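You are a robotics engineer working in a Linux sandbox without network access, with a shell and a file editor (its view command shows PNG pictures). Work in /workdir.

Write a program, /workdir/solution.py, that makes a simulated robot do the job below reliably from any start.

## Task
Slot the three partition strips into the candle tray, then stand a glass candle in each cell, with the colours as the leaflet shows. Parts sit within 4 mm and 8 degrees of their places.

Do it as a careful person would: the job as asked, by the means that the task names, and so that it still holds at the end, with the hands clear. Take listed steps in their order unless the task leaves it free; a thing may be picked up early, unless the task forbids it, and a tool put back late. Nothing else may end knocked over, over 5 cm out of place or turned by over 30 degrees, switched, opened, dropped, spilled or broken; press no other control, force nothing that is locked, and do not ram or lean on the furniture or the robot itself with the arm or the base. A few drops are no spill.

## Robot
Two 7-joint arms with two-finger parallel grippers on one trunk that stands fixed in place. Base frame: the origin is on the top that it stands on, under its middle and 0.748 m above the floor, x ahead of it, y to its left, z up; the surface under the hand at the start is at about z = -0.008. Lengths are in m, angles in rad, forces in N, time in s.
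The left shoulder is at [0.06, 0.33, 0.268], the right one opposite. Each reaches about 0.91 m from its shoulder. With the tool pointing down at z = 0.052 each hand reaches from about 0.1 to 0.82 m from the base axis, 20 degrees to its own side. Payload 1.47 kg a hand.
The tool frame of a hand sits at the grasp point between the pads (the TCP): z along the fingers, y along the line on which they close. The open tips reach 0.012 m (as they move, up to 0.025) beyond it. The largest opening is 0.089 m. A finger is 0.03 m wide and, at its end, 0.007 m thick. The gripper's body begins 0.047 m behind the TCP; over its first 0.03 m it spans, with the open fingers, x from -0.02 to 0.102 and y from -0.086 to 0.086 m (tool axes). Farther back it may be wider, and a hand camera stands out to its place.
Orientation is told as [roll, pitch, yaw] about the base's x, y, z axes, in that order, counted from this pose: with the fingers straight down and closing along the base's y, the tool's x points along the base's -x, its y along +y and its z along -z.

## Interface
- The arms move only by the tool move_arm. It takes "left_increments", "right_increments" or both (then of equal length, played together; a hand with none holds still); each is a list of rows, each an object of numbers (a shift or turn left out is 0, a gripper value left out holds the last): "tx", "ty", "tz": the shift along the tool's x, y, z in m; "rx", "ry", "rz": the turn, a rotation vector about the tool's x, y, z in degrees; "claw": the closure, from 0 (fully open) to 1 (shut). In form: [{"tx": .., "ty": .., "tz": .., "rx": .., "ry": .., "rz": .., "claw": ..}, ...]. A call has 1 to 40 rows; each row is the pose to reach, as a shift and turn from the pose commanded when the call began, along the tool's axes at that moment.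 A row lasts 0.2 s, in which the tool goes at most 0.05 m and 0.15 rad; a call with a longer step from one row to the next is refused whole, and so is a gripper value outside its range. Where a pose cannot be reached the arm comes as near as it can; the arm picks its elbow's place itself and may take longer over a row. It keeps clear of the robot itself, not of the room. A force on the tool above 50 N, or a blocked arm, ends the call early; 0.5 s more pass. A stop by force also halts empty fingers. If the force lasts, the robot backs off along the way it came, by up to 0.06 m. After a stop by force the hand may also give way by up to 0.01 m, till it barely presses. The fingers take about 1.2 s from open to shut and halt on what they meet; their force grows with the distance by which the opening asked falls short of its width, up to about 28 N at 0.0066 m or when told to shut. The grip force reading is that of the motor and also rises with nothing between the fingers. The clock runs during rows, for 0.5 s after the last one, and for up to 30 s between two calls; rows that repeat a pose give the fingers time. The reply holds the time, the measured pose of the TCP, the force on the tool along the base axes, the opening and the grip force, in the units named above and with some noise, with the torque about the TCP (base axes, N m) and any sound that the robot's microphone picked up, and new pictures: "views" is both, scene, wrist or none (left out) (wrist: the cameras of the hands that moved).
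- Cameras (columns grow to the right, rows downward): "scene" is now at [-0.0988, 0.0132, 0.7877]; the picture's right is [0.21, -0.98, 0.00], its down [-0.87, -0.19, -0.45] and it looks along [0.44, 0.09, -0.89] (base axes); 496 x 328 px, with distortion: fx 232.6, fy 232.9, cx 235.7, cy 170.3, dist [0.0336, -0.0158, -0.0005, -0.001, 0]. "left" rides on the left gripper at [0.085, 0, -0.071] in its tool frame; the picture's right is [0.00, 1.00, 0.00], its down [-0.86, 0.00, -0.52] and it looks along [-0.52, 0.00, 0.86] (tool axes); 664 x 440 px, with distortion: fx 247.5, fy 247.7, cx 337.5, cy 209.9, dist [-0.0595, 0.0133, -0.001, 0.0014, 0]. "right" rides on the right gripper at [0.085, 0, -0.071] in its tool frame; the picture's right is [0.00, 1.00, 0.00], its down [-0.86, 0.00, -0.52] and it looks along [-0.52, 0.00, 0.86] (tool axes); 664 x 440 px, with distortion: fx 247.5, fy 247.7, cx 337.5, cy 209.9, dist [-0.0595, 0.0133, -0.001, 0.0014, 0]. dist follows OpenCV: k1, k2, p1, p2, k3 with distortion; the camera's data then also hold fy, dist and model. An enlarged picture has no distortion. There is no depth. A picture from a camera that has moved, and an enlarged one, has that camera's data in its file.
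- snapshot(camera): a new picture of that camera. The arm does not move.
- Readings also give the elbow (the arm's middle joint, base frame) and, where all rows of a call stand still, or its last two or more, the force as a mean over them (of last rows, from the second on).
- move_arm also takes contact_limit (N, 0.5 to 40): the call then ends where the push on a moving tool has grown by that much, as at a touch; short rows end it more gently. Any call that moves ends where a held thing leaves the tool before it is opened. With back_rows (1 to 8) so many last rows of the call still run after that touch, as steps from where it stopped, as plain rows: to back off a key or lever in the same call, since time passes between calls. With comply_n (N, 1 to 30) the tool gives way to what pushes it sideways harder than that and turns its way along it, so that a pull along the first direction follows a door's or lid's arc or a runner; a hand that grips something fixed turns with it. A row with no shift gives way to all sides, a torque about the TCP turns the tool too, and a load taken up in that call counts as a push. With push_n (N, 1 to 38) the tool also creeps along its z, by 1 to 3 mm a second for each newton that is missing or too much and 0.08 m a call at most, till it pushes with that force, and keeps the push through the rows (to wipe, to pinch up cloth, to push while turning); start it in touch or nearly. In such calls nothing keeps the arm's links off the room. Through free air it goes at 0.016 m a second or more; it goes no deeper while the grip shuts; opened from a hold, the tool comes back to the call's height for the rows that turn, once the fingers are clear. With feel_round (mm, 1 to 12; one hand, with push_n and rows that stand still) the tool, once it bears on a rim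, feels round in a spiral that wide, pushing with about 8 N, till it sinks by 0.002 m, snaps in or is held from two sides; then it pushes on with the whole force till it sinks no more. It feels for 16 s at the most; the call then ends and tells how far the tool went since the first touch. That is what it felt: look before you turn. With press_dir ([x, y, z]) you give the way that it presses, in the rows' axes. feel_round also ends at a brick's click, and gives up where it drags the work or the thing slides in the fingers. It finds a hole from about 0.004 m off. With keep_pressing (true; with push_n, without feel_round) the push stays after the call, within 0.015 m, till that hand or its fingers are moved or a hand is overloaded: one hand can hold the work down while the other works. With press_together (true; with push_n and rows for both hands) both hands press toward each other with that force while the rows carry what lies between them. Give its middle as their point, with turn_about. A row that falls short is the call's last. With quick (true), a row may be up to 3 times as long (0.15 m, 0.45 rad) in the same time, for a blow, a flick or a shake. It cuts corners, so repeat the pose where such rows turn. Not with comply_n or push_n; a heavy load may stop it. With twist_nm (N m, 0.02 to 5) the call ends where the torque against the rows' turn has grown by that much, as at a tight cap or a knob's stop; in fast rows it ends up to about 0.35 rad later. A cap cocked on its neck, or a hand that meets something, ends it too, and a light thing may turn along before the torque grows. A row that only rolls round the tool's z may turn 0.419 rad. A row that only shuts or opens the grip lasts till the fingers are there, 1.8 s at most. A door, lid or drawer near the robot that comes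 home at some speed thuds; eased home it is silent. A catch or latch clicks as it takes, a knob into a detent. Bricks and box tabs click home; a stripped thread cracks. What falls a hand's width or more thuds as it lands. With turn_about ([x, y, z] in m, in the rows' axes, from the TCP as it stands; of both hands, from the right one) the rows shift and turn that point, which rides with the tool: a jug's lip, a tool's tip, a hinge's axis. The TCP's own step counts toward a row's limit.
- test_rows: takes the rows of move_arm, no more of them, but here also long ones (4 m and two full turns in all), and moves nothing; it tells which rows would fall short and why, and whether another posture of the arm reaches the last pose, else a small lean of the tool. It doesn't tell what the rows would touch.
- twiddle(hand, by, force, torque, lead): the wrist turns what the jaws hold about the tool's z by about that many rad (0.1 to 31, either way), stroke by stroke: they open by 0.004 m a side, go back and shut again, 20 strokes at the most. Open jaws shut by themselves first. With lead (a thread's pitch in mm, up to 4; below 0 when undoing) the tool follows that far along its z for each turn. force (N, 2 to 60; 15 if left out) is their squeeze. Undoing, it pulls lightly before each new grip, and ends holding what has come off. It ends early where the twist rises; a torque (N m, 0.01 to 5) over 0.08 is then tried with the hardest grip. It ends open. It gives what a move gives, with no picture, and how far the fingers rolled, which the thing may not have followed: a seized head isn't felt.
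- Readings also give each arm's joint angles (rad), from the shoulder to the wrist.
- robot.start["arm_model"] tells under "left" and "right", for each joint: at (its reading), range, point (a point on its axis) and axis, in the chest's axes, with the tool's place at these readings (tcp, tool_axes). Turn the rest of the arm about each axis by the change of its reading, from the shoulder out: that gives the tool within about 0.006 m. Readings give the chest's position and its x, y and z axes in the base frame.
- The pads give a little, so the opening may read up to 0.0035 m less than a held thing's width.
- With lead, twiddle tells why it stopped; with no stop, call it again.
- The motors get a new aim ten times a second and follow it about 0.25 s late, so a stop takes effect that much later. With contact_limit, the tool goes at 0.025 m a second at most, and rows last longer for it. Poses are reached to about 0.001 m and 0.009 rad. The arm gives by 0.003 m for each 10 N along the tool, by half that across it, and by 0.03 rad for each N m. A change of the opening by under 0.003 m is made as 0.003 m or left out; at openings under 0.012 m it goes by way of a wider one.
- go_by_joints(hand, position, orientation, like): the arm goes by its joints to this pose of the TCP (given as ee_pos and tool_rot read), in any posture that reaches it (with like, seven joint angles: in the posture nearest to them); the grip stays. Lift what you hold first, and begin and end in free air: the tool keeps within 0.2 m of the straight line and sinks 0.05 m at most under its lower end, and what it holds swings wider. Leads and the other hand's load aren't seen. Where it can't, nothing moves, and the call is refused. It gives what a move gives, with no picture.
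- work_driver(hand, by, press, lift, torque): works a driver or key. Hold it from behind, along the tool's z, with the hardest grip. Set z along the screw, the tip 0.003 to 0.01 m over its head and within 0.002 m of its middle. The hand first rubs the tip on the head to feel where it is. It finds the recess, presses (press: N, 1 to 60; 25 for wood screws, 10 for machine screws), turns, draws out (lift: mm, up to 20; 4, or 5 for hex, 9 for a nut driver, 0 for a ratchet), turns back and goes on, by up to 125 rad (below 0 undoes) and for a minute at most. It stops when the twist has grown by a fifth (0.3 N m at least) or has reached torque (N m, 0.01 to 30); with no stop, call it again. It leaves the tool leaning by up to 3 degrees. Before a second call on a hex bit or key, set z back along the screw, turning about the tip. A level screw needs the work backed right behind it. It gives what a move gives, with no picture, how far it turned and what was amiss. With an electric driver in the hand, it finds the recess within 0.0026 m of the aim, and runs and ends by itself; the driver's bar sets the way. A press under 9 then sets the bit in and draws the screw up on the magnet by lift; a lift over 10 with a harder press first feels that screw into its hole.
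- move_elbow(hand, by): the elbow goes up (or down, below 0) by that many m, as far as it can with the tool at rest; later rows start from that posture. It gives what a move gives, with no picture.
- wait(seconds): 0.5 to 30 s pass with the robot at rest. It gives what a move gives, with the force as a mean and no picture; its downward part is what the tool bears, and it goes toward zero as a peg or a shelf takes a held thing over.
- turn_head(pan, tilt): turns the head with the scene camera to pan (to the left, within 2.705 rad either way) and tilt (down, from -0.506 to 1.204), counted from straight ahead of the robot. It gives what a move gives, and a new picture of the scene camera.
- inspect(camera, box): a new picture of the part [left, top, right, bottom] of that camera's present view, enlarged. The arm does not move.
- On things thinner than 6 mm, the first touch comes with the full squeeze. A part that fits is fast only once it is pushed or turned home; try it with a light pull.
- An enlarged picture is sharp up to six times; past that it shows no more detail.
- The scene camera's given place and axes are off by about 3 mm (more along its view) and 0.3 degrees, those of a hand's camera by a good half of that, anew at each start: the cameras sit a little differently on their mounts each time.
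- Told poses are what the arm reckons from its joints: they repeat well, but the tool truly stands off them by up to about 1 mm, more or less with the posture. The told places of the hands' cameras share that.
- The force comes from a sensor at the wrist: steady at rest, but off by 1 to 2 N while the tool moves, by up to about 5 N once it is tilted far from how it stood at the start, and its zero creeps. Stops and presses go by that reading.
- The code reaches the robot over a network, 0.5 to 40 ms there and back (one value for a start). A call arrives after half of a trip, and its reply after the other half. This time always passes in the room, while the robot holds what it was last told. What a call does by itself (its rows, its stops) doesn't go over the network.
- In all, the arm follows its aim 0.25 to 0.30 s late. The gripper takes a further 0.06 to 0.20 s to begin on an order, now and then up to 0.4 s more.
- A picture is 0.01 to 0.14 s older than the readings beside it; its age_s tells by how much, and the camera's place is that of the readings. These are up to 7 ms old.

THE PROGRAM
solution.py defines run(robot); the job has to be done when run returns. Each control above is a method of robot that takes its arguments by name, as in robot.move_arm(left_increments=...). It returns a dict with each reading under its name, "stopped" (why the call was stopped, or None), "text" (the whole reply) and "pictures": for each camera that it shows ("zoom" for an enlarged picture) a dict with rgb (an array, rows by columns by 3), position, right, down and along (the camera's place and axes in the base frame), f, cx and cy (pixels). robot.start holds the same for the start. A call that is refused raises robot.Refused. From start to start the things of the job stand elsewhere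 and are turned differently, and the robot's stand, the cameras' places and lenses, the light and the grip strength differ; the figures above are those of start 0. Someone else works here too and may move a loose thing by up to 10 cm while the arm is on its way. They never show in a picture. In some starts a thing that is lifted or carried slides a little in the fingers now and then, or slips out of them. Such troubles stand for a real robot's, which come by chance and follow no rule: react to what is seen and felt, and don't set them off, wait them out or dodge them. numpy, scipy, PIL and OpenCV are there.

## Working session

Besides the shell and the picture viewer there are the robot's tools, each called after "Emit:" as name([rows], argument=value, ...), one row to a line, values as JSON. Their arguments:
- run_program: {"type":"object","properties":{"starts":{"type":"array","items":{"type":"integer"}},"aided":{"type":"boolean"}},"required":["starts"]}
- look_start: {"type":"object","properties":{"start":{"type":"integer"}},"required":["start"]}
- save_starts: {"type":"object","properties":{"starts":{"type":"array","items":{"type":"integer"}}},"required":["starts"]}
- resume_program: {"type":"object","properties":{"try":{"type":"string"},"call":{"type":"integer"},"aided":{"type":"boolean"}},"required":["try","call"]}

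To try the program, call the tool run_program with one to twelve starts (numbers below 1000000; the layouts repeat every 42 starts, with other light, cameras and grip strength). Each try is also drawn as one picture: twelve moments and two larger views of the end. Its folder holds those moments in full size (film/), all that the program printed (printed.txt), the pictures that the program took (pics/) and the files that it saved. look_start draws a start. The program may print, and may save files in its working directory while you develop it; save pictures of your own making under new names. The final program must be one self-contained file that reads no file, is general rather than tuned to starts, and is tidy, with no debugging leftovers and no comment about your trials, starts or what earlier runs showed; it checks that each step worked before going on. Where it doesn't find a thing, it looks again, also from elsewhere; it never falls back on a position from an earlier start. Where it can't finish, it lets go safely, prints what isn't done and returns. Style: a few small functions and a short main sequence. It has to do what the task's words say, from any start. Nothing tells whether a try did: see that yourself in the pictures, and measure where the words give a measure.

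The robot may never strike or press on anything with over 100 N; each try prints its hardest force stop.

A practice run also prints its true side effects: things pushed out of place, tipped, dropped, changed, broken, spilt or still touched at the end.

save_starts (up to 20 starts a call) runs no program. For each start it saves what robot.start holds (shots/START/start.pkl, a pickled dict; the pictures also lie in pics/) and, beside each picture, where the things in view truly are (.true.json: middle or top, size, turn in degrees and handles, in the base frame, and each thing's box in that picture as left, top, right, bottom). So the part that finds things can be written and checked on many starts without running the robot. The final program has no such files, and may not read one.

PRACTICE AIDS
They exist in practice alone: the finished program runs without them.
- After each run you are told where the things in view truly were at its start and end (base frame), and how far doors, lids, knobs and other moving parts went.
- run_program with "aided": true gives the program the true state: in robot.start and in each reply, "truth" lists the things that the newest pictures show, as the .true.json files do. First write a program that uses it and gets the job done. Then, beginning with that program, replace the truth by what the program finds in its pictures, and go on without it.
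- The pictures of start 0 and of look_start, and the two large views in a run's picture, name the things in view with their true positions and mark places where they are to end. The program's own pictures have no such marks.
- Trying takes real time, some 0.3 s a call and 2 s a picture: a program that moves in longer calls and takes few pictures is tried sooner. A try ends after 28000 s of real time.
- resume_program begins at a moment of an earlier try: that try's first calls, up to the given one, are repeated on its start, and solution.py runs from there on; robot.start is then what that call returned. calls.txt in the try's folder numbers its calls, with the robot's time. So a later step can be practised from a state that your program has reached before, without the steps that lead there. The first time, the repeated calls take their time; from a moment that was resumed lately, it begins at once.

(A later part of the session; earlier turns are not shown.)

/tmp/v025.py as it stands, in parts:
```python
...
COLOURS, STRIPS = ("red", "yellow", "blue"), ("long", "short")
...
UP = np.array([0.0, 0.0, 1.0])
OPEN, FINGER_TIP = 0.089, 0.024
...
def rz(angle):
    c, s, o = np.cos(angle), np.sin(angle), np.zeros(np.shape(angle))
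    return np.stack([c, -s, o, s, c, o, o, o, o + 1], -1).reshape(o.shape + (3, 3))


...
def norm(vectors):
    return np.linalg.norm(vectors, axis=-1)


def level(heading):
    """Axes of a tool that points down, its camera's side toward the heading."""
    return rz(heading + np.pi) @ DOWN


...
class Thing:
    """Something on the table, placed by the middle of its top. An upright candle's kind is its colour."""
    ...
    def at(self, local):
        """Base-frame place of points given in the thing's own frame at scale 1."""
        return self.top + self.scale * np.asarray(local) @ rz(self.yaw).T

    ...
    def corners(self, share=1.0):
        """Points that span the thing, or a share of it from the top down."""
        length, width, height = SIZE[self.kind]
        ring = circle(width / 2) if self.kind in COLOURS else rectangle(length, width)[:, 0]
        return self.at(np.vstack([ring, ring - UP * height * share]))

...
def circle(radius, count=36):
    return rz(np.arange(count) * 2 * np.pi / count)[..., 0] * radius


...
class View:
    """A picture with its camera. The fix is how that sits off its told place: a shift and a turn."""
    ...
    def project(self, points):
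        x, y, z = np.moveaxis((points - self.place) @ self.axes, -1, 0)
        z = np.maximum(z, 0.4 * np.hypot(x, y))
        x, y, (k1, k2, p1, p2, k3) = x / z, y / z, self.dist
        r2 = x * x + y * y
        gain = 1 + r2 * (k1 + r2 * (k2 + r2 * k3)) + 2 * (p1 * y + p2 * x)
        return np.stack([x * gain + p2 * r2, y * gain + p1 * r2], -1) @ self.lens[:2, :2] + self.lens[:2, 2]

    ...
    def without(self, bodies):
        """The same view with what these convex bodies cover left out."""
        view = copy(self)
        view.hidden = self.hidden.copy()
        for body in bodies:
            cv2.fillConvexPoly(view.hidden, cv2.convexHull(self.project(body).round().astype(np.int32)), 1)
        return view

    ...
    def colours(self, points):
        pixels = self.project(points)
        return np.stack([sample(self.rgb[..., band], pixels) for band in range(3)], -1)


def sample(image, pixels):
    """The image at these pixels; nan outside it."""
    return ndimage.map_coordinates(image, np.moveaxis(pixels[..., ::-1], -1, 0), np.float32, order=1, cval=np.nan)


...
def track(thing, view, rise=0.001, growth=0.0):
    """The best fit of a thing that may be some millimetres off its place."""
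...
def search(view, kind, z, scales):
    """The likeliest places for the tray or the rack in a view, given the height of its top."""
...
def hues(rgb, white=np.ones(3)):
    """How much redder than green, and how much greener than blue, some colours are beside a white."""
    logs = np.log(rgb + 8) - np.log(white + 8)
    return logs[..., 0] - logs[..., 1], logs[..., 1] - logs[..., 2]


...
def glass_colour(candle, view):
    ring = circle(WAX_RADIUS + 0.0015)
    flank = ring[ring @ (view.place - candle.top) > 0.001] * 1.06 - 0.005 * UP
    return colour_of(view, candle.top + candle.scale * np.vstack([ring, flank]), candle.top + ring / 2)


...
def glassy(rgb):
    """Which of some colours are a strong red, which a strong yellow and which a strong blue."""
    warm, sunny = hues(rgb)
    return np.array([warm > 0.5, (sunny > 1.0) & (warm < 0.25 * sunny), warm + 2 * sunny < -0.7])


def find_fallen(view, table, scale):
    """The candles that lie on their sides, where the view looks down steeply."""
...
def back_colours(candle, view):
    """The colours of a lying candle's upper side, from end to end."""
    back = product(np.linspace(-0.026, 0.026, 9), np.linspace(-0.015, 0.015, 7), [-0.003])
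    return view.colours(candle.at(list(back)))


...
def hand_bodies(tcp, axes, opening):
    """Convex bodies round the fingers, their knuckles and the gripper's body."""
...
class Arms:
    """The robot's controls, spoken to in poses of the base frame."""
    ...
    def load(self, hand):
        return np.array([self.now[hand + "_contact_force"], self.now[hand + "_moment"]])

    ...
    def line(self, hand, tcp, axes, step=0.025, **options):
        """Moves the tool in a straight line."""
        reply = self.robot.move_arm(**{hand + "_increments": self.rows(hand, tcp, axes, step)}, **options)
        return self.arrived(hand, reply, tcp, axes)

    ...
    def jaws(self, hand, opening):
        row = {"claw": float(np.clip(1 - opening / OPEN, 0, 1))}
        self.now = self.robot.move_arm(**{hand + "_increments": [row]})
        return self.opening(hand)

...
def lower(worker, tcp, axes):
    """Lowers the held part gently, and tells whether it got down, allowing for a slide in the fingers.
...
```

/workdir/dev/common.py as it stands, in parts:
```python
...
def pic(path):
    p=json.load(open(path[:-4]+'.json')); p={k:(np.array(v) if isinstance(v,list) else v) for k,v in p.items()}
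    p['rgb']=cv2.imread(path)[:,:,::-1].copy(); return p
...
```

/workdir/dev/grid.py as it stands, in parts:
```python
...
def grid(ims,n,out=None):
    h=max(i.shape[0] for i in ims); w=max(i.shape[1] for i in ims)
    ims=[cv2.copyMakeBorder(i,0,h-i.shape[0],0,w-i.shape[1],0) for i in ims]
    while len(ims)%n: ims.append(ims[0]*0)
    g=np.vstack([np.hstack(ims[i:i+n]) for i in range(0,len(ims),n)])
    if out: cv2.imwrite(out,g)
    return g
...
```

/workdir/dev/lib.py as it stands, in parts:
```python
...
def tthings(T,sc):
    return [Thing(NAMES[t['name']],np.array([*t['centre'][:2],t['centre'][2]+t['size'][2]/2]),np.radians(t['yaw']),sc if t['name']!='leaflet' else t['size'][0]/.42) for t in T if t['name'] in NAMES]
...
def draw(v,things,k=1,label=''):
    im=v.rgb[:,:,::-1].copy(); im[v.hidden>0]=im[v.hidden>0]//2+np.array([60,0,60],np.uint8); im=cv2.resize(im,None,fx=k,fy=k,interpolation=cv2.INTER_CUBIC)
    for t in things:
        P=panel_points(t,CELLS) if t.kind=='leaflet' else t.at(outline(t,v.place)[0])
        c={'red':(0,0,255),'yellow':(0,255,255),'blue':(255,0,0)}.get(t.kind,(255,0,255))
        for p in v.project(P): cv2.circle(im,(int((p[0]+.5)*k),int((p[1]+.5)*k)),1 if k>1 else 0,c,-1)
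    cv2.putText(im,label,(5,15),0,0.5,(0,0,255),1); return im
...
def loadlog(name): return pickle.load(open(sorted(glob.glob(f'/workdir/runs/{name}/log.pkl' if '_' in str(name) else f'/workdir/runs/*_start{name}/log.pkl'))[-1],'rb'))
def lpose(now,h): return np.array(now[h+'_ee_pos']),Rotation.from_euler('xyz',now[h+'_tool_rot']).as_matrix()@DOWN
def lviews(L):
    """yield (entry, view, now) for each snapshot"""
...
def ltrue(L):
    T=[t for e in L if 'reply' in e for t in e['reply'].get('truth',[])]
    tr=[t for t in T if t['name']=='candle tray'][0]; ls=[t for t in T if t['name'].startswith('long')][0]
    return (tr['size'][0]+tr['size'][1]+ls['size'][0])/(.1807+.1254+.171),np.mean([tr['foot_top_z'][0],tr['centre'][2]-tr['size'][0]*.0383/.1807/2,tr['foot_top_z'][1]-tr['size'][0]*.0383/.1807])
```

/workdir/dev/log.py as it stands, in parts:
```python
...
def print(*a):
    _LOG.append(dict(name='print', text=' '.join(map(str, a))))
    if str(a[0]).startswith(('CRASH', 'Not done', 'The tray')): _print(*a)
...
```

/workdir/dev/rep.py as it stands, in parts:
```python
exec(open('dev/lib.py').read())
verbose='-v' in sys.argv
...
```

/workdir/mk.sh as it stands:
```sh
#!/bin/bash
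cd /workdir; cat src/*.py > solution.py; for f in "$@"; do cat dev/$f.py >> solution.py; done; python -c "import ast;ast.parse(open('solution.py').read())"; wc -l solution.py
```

View /workdir/view/a.png

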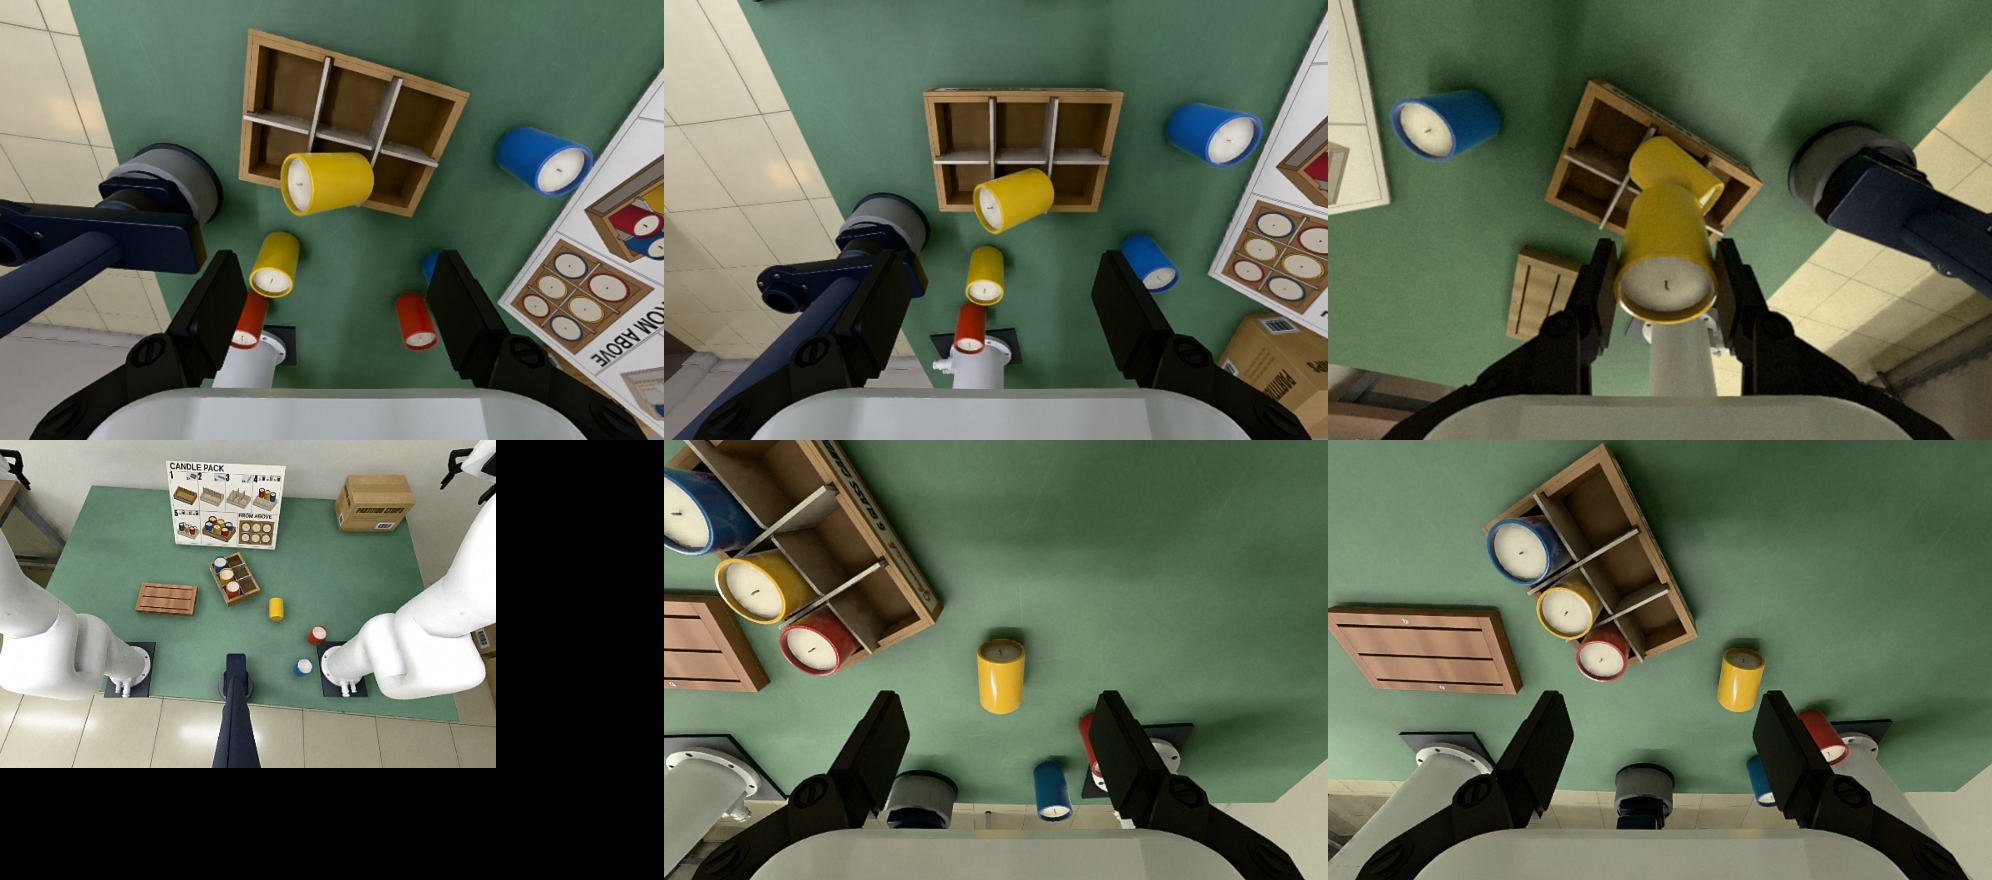

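```bash
cd /workdir; cat >> dev/lib.py <<'E'
def pview(run,name,L,opening=OPEN):
    """view from a saved picture of an unlogged run, with the fix of a logged run of the same start"""
    p=pic(f'/workdir/runs/{run}/pics/{name}.png'); c=name.split('_')[1]; fix=[e for e in L if 'fix' in e][-1]['fix'][c]; v=View(p,fix)
    if c=='scene': return v
    p0=L[0]['reply']['pictures'][c]; t0,R0=lpose(L[0]['reply'],c); A=lambda p:np.array([p[a] for a in('right','down','along')]).T
    R=A(p)@A(p0).T@R0; v.tool=(p['position']-R@R0.T@(p0['position']-t0),R)
    return v.without(hand_bodies(*v.tool,opening))
E
cat > dev/t30.py <<'E'
exec(open('dev/lib.py').read())
L=loadlog('026_start40'); e=[e for e in L if 'fix' in e][-1]; table,sc=e['table'],e['scale']; ims=[]
for n in ['279_right','290_right','294_right','419_right','530_right','622_right','715_right']:
    v=pview('025_start40',n,L); t=Thing('fallen',np.array([0.248,-0.137,table+.0482*sc]),np.radians(-3),sc)
    f=find_fallen(v,table,sc); s=[track(replace(t,yaw=t.yaw+a),v) for a in (0,np.pi)]
    bc=back_colours(s[0].thing,v); w,su=hues(bc)
    print(n,[(x.top.round(3),np.degrees(x.yaw).round()) for x in f],[(round(x.score,2),bool(x),x.thing.top.round(3).tolist()) for x in s],glassy(bc).any(0).mean(),np.percentile(w,[10,50,90]),np.percentile(su,[10,50,90]),np.median(bc,0))
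    ims.append(draw(v,[s[0].thing],1,n))
grid(ims[:6],3,'view/a.png')
E
python dev/t30.py
```

```text
279_right [] [(np.float64(0.4), True, [0.248, -0.137, 0.041]), (np.float64(0.28), True, [0.251, -0.137, 0.041])] 0.5873015873015873 [0.16 0.22 0.23] [0.57 1.11 1.25] [231.82 183.95  54.13]
290_right [] [(np.float64(0.35), True, [0.248, -0.137, 0.041]), (np.float64(0.26), True, [0.251, -0.137, 0.041])] 0.49206349206349204 [0.12 0.22 0.23] [0.55 0.99 1.15] [210.86 168.08  54.84]
294_right [(array([ 0.25, -0.14,  0.04]), np.float64(-3.0))] [(np.float64(0.35), True, [0.249, -0.138, 0.041]), (np.float64(0.3), True, [0.249, -0.138, 0.041])] 0.746031746031746 [0.2  0.23 0.23] [0.72 1.2  1.33] [200.28 159.55  42.63]
419_right [] [(np.float64(0.36), True, [0.248, -0.137, 0.041]), (np.float64(0.28), True, [0.251, -0.137, 0.041])] 0.49206349206349204 [0.13 0.22 0.23] [0.55 0.99 1.16] [219.13 174.16  58.31]
530_right [] [(np.float64(0.32), True, [0.248, -0.136, 0.042]), (np.float64(0.22), True, [0.25, -0.136, 0.041])] 0.36507936507936506 [0.12 0.21 0.23] [0.41 0.88 1.27] [204.27 167.91  64.99]
622_right [] [(np.float64(0.4), True, [0.248, -0.137, 0.041]), (np.float64(0.25), True, [0.251, -0.137, 0.041])] 0.6031746031746031 [0.16 0.22 0.24] [0.59 1.1  1.26] [218.71 173.79  49.36]
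715_right [] [(np.float64(0.35), True, [0.248, -0.137, 0.042]), (np.float64(0.28), True, [0.251, -0.138, 0.041])] 0.49206349206349204 [0.13 0.22 0.23] [0.54 0.98 1.15] [223.03 177.65  59.69]
```

```bash
cd /workdir; cat > dev/t31.py <<'E'
exec(open('dev/lib.py').read())
from multiprocessing import Pool
def one(f):
    L=pickle.load(open(f,'rb')); out=[]; picks=[0,0]; now=L[0]['reply']; had=None; dev=False
    for i,e in enumerate(L):
        r=e.get('reply')
        if e['name']=='print':
            if 'DEV' in e['text']: dev=True
            if 'not in the fingers' in e['text']:
                if not dev:
                    p=[x for x in L[:i] if 'part' in x][-1]; m=[x for x in L[:i] if 'reply' in x and 'left the tool' in str(x['reply'].get('stopped'))]
                    m=m[-1] if m and m[-1]['n']>p['n']-4 else p
                    h=p['grip'][0]; at=np.array(now[h+'_ee_pos']); T=[x['reply']['truth'] for x in L[i:] if x['name']=='snapshot' and 'truth' in x['reply']]
                    key='strip' if p['part'][0] in STRIPS else 'glass'
                    tl=[t['tilt'] for t in (T[0] if T else []) if key in t['name'] and 'carton' not in t['name']]
                    out.append((f.split('/')[-2],p['part'][0],'/'.join(m['stack'][:3]),'moved %.3f z %.3f'%(norm((at-p['part'][1])[:2]),at[2]),max(tl,default=None)))
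                dev=False
            continue
        if r and 'left_ee_pos' in r: now=r
        if e.get('grip') and not had: picks[e['part'][0] not in STRIPS]+=1
        had=e.get('grip')
    return out,picks
F=sorted(glob.glob('runs/*/log.pkl'))
with Pool(2) as p: R=p.map(one,F,1)
print(len(F),'runs; picks',np.sum([r[1] for r in R],0))
for r in R:
    for o in r[0]: print(*o)
E
python dev/t31.py 2>&1 | tail -70
```

```text
87 runs; picks [251 678]
012_start1 short pick/shift/line moved 0.006 z 0.135 1
012_start1 short pick/shift/line moved 0.006 z 0.144 1
016_start2 short pick/shift/line moved 0.000 z 0.115 0
016_start5 red pick/shift/line moved 0.282 z 0.192 0
016_start9 red pick/shift/line moved 0.328 z 0.191 90
017_start12 long pick/shift/line moved 0.001 z 0.133 0
017_start13 short pick/shift/line moved 0.007 z 0.125 1
017_start13 short pick/shift/line moved 0.006 z 0.125 0
017_start13 yellow pick/shift/line moved 0.005 z 0.159 0
017_start13 red pick/shift/line moved 0.005 z 0.153 0
017_start13 yellow pick/shift/line moved 0.339 z 0.188 0
017_start15 short pick/shift/line moved 0.012 z 0.110 0
017_start15 blue pick/shift/line moved 0.198 z 0.178 90
017_start9 red pick/shift/line moved 0.330 z 0.190 90
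018_start23 blue place/approach/visit moved 0.266 z 0.185 90
018_start23 blue pick/pick/shift moved 0.265 z 0.185 90
020_start21 red pick/pick/shift moved 0.005 z 0.133 90
020_start21 red pick/pick/shift moved 0.005 z 0.181 90
020_start21 blue pick/pick/shift moved 0.005 z 0.133 90
020_start23 fallen find_parts/stand_up/make_room moved 0.001 z 0.106 90
020_start26 short pick/pick/shift moved 0.000 z 0.132 0
020_start26 red pick/pick/shift moved 0.005 z 0.185 90
020_start26 fallen find_parts/stand_up/make_room moved 0.000 z 0.106 90
021_start21 fallen find_parts/stand_up/pick moved 0.009 z 0.081 90
021_start21 fallen find_parts/stand_up/pick moved 0.009 z 0.111 90
021_start26 fallen find_parts/stand_up/pick moved 0.009 z 0.086 90
021_start7 blue pick/pick/shift moved 0.005 z 0.148 90
021_start7 fallen find_parts/stand_up/make_room moved 0.000 z 0.099 90
023_start42 short pick/shift/line moved 0.000 z 0.121 0
023_start45 short pick/shift/line moved 0.000 z 0.114 0
023_start50 short pick/shift/line moved 0.001 z 0.122 0
023_start50 blue pick/shift/line moved 0.008 z 0.140 0
023_start50 blue pick/shift/line moved 0.008 z 0.136 0
024_start64 yellow pick/shift/line moved 0.005 z 0.166 90
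```

```bash
cd /workdir; cat > dev/x3.py <<'E'

import re
def run(robot):
    w = Arms(robot); h = 'right'
    def test(p, axes):
        rows = w.rows(h, np.array([p[0], p[1], 0.16]), axes, 0.05)[:-1] + [w.rows(h, np.array([p[0], p[1], z]), axes, 0.05)[-1] for z in np.linspace(0.14, p[2], 6)]
        t = robot.test_rows(right_increments=rows)['text']
        m = re.search(r'row ([\d, ]+) \(row (\d+): (.*?); short by ([\d.]+)', t)
        return 'ok' if not m else 'z%.0f' % (1000 * (np.r_[[0.16] * 40, np.linspace(0.14, p[2], 6)][40 + int(m[2]) - 1 - (len(rows) - 6)] + float(m[4]))) + ('' if 'body' in m[3] else '?')
    w.line(h, np.array([0.11, 0.04, 0.16]), level(np.radians(84)))
    for o in (OPEN, 0.05, 0.013):
        w.jaws(h, o)
        print('open', o, 'along', [test([0.083 + d * .1, 0.033 + d, 0.05], level(np.radians(84))) for d in (0, 0.015, 0.03, 0.045, 0.06)])
        print('   radial', [(x, test([x, 0.0, 0.02], level(np.radians(90)))) for x in (0.07, 0.08, 0.09, 0.1, 0.11, 0.12, 0.13)])
    w.line(h, np.array([0.13, 0.0, 0.16]), level(0.0))
    print('   tangential', [(x, test([x, 0.0, 0.02], level(0.0))) for x in (0.06, 0.07, 0.08, 0.09, 0.1, 0.11)])
E
./mk.sh x3
```

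```text
1366 solution.py
```

Emit:
resume_program(try="026_start30", call=41)

```text
start 30: the program ran to its end; ended at 58 s after 47 calls; force stops 0; side effects: none; picture: runs/027_start30/film.png
truly, at the start (base frame, m): candle tray middle [0.261, 0.089, 0.016], turned -87.0 degrees; long partition strip middle [0.083, 0.033, 0.025], turned 84.0 degrees; short partition strip middle [0.159, 0.025, 0.025], turned 84.0 degrees; short partition strip middle [0.121, 0.029, 0.025], turned 84.0 degrees; glass candle middle [0.365, 0.467, 0.03], turned 140.0 degrees; glass candle middle [0.278, 0.285, 0.03], turned -36.0 degrees; glass candle middle [0.171, 0.602, 0.03], turned -133.0 degrees; glass candle middle [0.147, 0.445, 0.03], turned -98.0 degrees; glass candle middle [0.308, 0.38, 0.03], turned -156.0 degrees; glass candle middle [0.102, 0.208, 0.03], turned -77.0 degrees
truly, at the end (base frame, m): candle tray middle [0.261, 0.089, 0.016], turned -87.0 degrees; long partition strip middle [0.083, 0.033, 0.025], turned 84.0 degrees; short partition strip middle [0.159, 0.025, 0.025], turned 84.0 degrees; short partition strip middle [0.121, 0.029, 0.025], turned 84.0 degrees; glass candle middle [0.365, 0.467, 0.03], turned 140.0 degrees; glass candle middle [0.278, 0.285, 0.03], turned -36.0 degrees; glass candle middle [0.171, 0.602, 0.03], turned -133.0 degrees; glass candle middle [0.147, 0.445, 0.03], turned -98.0 degrees; glass candle middle [0.308, 0.38, 0.03], turned -156.0 degrees; glass candle middle [0.102, 0.208, 0.03], turned -77.0 degrees; leaflet middle [-0.166, 0.299, 0.123], turned 80.0 degrees
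open 0.089 along ['z64', 'z64', 'ok', 'ok', 'ok']
   radial [(0.07, 'z166'), (0.08, 'z136'), (0.09, 'z100'), (0.1, 'z64'), (0.11, 'z56'), (0.12, 'z28'), (0.13, 'ok')]
open 0.05 along ['z71', 'ok', 'ok', 'ok', 'ok']
   radial [(0.07, 'z140'), (0.08, 'z101'), (0.09, 'z67'), (0.1, 'z50'), (0.11, 'ok'), (0.12, 'ok'), (0.13, 'ok')]
open 0.013 along ['ok', 'ok', 'ok', 'ok', 'ok']
   radial [(0.07, 'z92'), (0.08, 'z65'), (0.09, 'z55'), (0.1, 'ok'), (0.11, 'ok'), (0.12, 'ok'), (0.13, 'ok')]
   tangential [(0.06, 'z77'), (0.07, 'z38'), (0.08, 'ok'), (0.09, 'ok'), (0.1, 'ok'), (0.11, 'ok')]
```

```bash
cd /workdir
cat > dev/t32.py <<'E'
exec(open('dev/lib.py').read())
from multiprocessing import Pool
def one(f):
    L=pickle.load(open(f,'rb')); out={}
    if 'truth' not in L[0]['reply']: return f,out
    sc,table=ltrue(L)
    for e,v,now in lviews(L):
        c=e['args']['camera']; T=e['reply']['truth']
        if e['grip']: continue
        for t in T:
            if t['name']=='glass candle' and not t['tilt']:
                th=tthings([t],sc)[0]; k=glass_colour(th,v)
                if k and sample(v.hidden,v.project(th.corners())).max()==0 and t['centre'][2]<table+.036*sc:
                    d=(v.place-th.top)*[1,1,0]
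                    if norm(d)<0.08: continue
                    d/=norm(d); P=np.array([th.top+rz(a)@d*.024*sc-UP*z for a in(-.7,-.35,0,.35,.7) for z in(.01,.02,.03)]); out.setdefault((c,k),[]).append(np.array(hues(v.colours(P))).T)
            if t['name']=='candle tray' and not e['packed']:
                th=tthings([t],sc)[0]; P=th.at(list(product(np.linspace(-.087,.087,15),np.linspace(-.059,.059,11),[0]))); P=P[sample(v.hidden,v.project(P))==0]; out.setdefault((c,'tray'),[]).append(np.array(hues(v.colours(P))).T)
    return f,{k:np.vstack(x) for k,x in out.items()}
F=[f for f in sorted(glob.glob('runs/*/log.pkl')) if f[5:8]>='016']
with Pool(2) as p: R=p.map(one,F,1)
pickle.dump(R,open('/tmp/hues.pkl','wb'))
im=np.full((700,700,3),255,np.uint8); px=lambda w,s:(int(250+w*200),int(500-s*200))
for k,col in (('tray',(90,90,90)),('red',(0,0,255)),('yellow',(0,190,220)),('blue',(255,0,0))):
    A=np.vstack([x for f,o in R for (c,kk),x in o.items() if kk==k]); A=A[np.isfinite(A).all(1)]
    for w,s in A[np.random.permutation(len(A))[:9000]]: cv2.circle(im,px(w,s),0,col,-1)
    M=np.array([np.nanmedian(x,0) for f,o in R for (c,kk),x in o.items() if kk==k]); print(k,len(M),'warm',np.nanpercentile(M[:,0],[0,5,50,95,100]),'sunny',np.nanpercentile(M[:,1],[0,5,50,95,100]))
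for a in np.arange(-1,2.6,.5): cv2.line(im,px(a,-1),px(a,2.5),(0,160,0) if a==0 else (210,230,210)); cv2.line(im,px(-1.3,a),px(2.3,a),(0,160,0) if a==0 else (210,230,210))
cv2.imwrite('view/a.png',im)
E
python dev/t32.py 2>&1 | tail
```

```text
numpy/lib/_nanfunctions_impl.py:1214: RuntimeWarning: Mean of empty slice
  return np.nanmean(a, axis, out=out, keepdims=keepdims)
tray 216 warm [0.02 0.16 0.24 0.33 0.36] sunny [0.17 0.31 0.43 0.56 0.8 ]
red 206 warm [0.45 0.68 0.97 1.25 1.41] sunny [0.18 0.34 0.72 1.26 1.54]
yellow 184 warm [0.02 0.09 0.18 0.27 0.32] sunny [0.88 1.22 1.82 2.61 2.79]
blue 201 warm [-1.89 -1.67 -1.11 -0.73 -0.53] sunny [-0.58 -0.53 -0.39 -0.22 -0.1 ]
```

View /workdir/view/a.png

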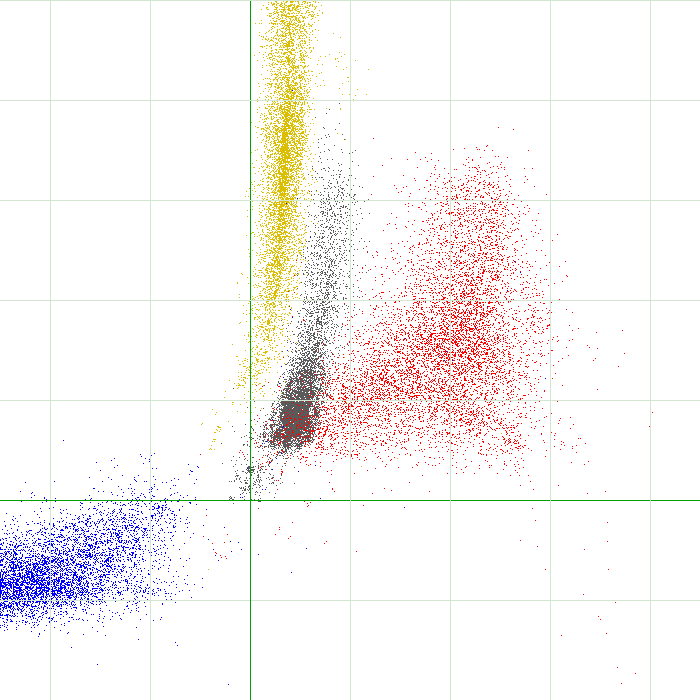

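```bash
cd /workdir; cat > dev/t33.py <<'E'
exec(open('dev/lib.py').read())
L=loadlog('026_start37'); e=[e for e in L if 'fix' in e][-1]; table,sc=e['table'],e['scale']; ims=[]
print([t for t in L[0]['reply']['truth'] if 'glass' in t['name']][0])
print([t for e in loadlog('024_start64') if 'reply' in e for t in e['reply'].get('truth',[]) if 'glass' in t['name'] and t['tilt']][0])
def gl(rgb,k):
    logs=np.log(rgb+k); warm,sunny=logs[...,0]-logs[...,1],logs[...,1]-logs[...,2]
    return np.array([warm > 0.38, (sunny > 0.62) & (warm < 0.3 * sunny), warm + 2 * sunny < -0.5])
L4=loadlog('026_start40')
for run,n,LL in [('37','161_right',L),('37','176_left',L),('40','279_right',L4)]:
    v=pview('025_start'+run,n,LL); b=cv2.GaussianBlur(np.float32(v.rgb),(0,0),.6)
    for M in (glassy(b),gl(b,40)):
        im=v.rgb[:,:,::-1]//2
        for m,c in zip(M,((0,0,255),(0,255,255),(255,0,0))): im[m]=c
        ims.append(im)
grid(ims[::2]+ims[1::2],3,'view/a.png')
E
python dev/t33.py
```

```text
{'name': 'glass candle', 'centre': [0.074, -0.197, 0.031], 'size': [0.05, 0.05, 0.07], 'yaw': 5.0, 'tilt': 0, 'foot_top_z': [-0.005, 0.066]}
{'name': 'glass candle', 'centre': [0.292, 0.162, 0.143], 'size': [0.051, 0.051, 0.072], 'yaw': -132.0, 'tilt': 2, 'foot_top_z': [0.106, 0.18]}
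```

View /workdir/view/a.png

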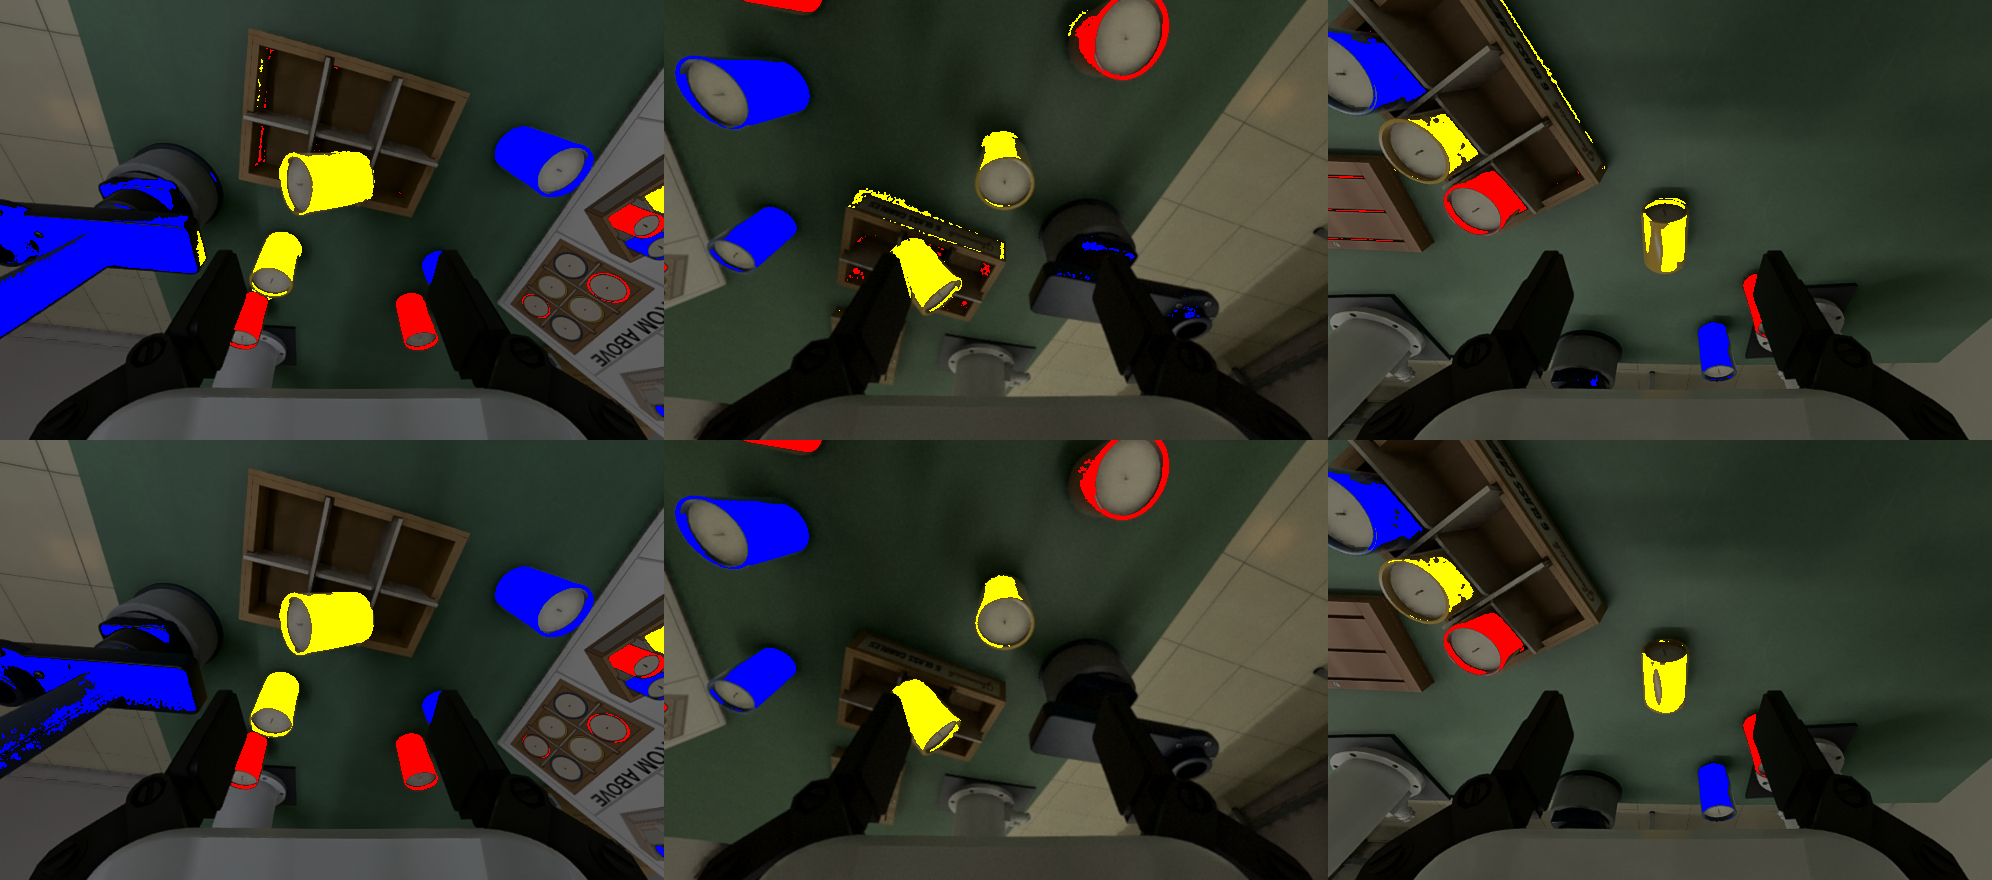

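```bash
cd /workdir; cat > dev/t34.py <<'E'
exec(open('dev/lib.py').read())
from multiprocessing import Pool
def one(f):
    L=pickle.load(open(f,'rb')); out={}
    if 'truth' not in L[0]['reply']: return f,out
    sc,table=ltrue(L)
    def add(k,P):
        P=P[sample(v.hidden,v.project(P))==0]; C=v.colours(P); C=C[np.isfinite(C).all(1)]
        if len(C): out.setdefault((c,k),[]).append(C)
    for e,v,now in lviews(L):
        c=e['args']['camera']; T=e['reply']['truth']
        if e['grip']: continue
        v.rgb=cv2.GaussianBlur(np.float32(v.rgb),(0,0),.6)
        for t in T:
            if t['name']=='glass candle' and not t['tilt']:
                th=tthings([t],sc)[0]; k=glass_colour(th,v); d=(v.place-th.top)*[1,1,0]
                if k and t['centre'][2]<table+.036*sc and .08<norm(d)<.3:
                    d/=norm(d); add(k,np.array([th.top+rz(a)@d*.024*sc-UP*z for a in(-.7,-.35,0,.35,.7) for z in(.01,.02,.03)]))
            if t['name']=='glass candle' and t['tilt']==90:
                for b in e['belief']:
                    if b[0]=='fallen' and norm((b[1]-t['centre'])[:2])<.004 and track(Thing(*b),v).score>.2:
                        th=Thing(*b); k=COLOURS[glassy(back_colours(th,v)).sum(1).argmax()]
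                        add('f'+k,th.at(list(product(np.linspace(-0.026, 0.026, 9), np.linspace(-0.015, 0.015, 7), [-0.003]))))
        v=v.without(Thing('red',np.array(t['centre'])+.04*UP,0,1.6).corners(.7) for t in T if 'glass' in t['name'])
        for t in T:
            if t['name']=='candle tray': add('tray',tthings([t],sc)[0].at(list(product(np.linspace(-.087,.087,15),np.linspace(-.059,.059,11),[0]))))
        for b in e['belief']:
            if b[0]=='rack': add('rack',Thing(*b).at(list(product(np.linspace(-.09,.09,9),np.linspace(-.05,.05,7),[0]))))
        add('mast',np.linspace([0,0,.05],[-.04,0,.25],20)); add('mast',np.linspace([-.08,0,.09],[.05,0,.09],10))
        add('table',np.array(list(product(np.linspace(.15,.35,6),np.linspace(-.2,.2,8),[table]))))
    return f,{k:np.vstack(x)[np.random.permutation(sum(map(len,x)))[:600]] for k,x in out.items()}
F=[f for f in sorted(glob.glob('runs/*/log.pkl')) if f[5:8]>='016']
with Pool(2) as p: R=p.map(one,F,1)
pickle.dump(R,open('dev/hues.pkl','wb'))
E
python dev/t34.py 2>&1 | tail -3; cat > dev/t35.py <<'E'
import pickle,numpy as np
np.set_printoptions(precision=2,suppress=True,linewidth=200)
R=pickle.load(open('dev/hues.pkl','rb')); G={}
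for f,o in R:
    for (c,k),x in o.items():
        if len(x)>=30: G.setdefault(k,[]).append(x)
print({k:len(v) for k,v in G.items()})
def h(x,k): l=np.log(x+k); return l[:,0]-l[:,1],l[:,1]-l[:,2]
def show(name,fn,pos,neg):
    print(name,*['%s %s'%(k,np.percentile([fn(x).mean() for x in G[k]],[0,10,50])) for k in pos],'|',*['%s %s'%(k,np.percentile([fn(x).mean() for x in G[k]],[90,100])) for k in neg])
for k,ts in ((8,[.5]),(25,[.36,.42]),(40,[.3,.34,.38])):
    for t in ts: show(f'red k{k} {t}',lambda x:h(x,k)[0]>t,('red','fred'),('tray','rack'))
for k,ts in ((8,[(1,.25)]),(25,[(.7,.3),(.8,.3)]),(40,[(.5,.3),(.62,.3),(.62,.35),(.7,.35)])):
    for t,u in ts: show(f'yel k{k} {t} {u}',lambda x:(h(x,k)[1]>t)&(h(x,k)[0]<u*h(x,k)[1]),('yellow','fyellow'),('tray','rack','table'))
for k,ts in ((8,[(2,.7)]),(25,[(2,.7),(1,.6)]),(40,[(2,.5),(2,.6),(1,.4),(1,.5),(1.5,.55)])):
    for u,t in ts: show(f'blu k{k} {u} {t}',lambda x:(h(x,k)[0]+u*h(x,k)[1]<-t),('blue','fblue'),('mast','table'))
E
python dev/t35.py; cat > dev/t36.py <<'E'
exec(open('dev/lib.py').read())
W=[]
for f in sorted(glob.glob('runs/*/log.pkl')):
    if f[5:8]<'017': continue
    L=pickle.load(open(f,'rb')); seq=[]
    for e in L:
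        if 'lower' in e.get('stack',[]) and 'place' in e['stack']: seq.append(np.array(e['reply'][e['grip'][0]+'_ee_pos'])); k=e['part'][0]
        elif seq:
            w=max(norm((p-seq[0])[:2]) for p in seq)
            if w>.0025: print(f[5:-8],k,len(seq),'wander %.1f'%(w*1000),'ok' if 'let_go' in e.get('stack',[]) else 'FAILED')
            seq=[]
E
python dev/t36.py
```

```text
{'red': 153, 'yellow': 139, 'tray': 230, 'mast': 217, 'table': 230, 'blue': 148, 'rack': 182, 'fblue': 48, 'fred': 48, 'fyellow': 44}
red k8 0.5 red [0.07 0.67 0.88] fred [0.51 0.79 0.88] | tray [0.01 0.14] rack [0.04 0.21]
red k25 0.36 red [0.13 0.73 0.91] fred [0.53 0.81 0.91] | tray [0.02 0.19] rack [0.09 0.81]
red k25 0.42 red [0.02 0.67 0.88] fred [0.51 0.8  0.9 ] | tray [0.   0.05] rack [0.02 0.3 ]
red k40 0.3 red [0.13 0.74 0.93] fred [0.53 0.82 0.92] | tray [0.03 0.33] rack [0.18 0.92]
red k40 0.34 red [0.13 0.69 0.9 ] fred [0.52 0.81 0.91] | tray [0.   0.09] rack [0.05 0.79]
red k40 0.38 red [0.   0.65 0.85] fred [0.51 0.8  0.9 ] | tray [0.   0.01] rack [0.   0.35]
yel k8 1 0.25 yellow [0.13 0.79 0.94] fyellow [0.17 0.59 0.81] | tray [0.06 0.22] rack [0.05 0.23] table [0.03 0.09]
yel k25 0.7 0.3 yellow [0.31 0.85 0.97] fyellow [0.21 0.72 0.86] | tray [0.01 0.15] rack [0.04 0.33] table [0.02 0.08]
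yel k25 0.8 0.3 yellow [0.2  0.78 0.95] fyellow [0.19 0.66 0.83] | tray [0.01 0.1 ] rack [0.02 0.21] table [0.01 0.05]
yel k40 0.5 0.3 yellow [0.47 0.92 1.  ] fyellow [0.21 0.8  0.9 ] | tray [0.   0.11] rack [0.07 0.61] table [0.02 0.09]
yel k40 0.62 0.3 yellow [0.27 0.8  0.97] fyellow [0.21 0.72 0.87] | tray [0.   0.04] rack [0.01 0.31] table [0.01 0.04]
yel k40 0.62 0.35 yellow [0.27 0.82 0.97] fyellow [0.22 0.74 0.87] | tray [0.01 0.1 ] rack [0.02 0.31] table [0.01 0.06]
yel k40 0.7 0.35 yellow [0.18 0.75 0.93] fyellow [0.19 0.66 0.83] | tray [0.   0.05] rack [0.   0.16] table [0.   0.02]
blu k8 2 0.7 blue [0.57 0.87 0.98] fblue [0.62 0.79 0.9 ] | mast [0.55 0.96] table [0.   0.05]
blu k25 2 0.7 blue [0.23 0.76 0.94] fblue [0.61 0.76 0.88] | mast [0.06 0.33] table [0. 0.]
blu k25 1 0.6 blue [0.   0.77 0.93] fblue [0.41 0.67 0.81] | mast [0.   0.02] table [0. 0.]
blu k40 2 0.5 blue [0.47 0.8  0.97] fblue [0.65 0.8  0.91] | mast [0.12 0.56] table [0. 0.]
blu k40 2 0.6 blue [0.2  0.74 0.94] fblue [0.62 0.78 0.89] | mast [0.01 0.15] table [0. 0.]
blu k40 1 0.4 blue [0.43 0.87 0.98] fblue [0.62 0.78 0.88] | mast [0.   0.08] table [0. 0.]
blu k40 1 0.5 blue [0.   0.76 0.93] fblue [0.49 0.71 0.83] | mast [0. 0.] table [0. 0.]
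blu k40 1.5 0.55 blue [0.13 0.74 0.94] fblue [0.58 0.75 0.87] | mast [0.   0.05] table [0. 0.]
017_start14 short 4 wander 2.6 FAILED
023_start46 blue 54 wander 17.6 FAILED
```

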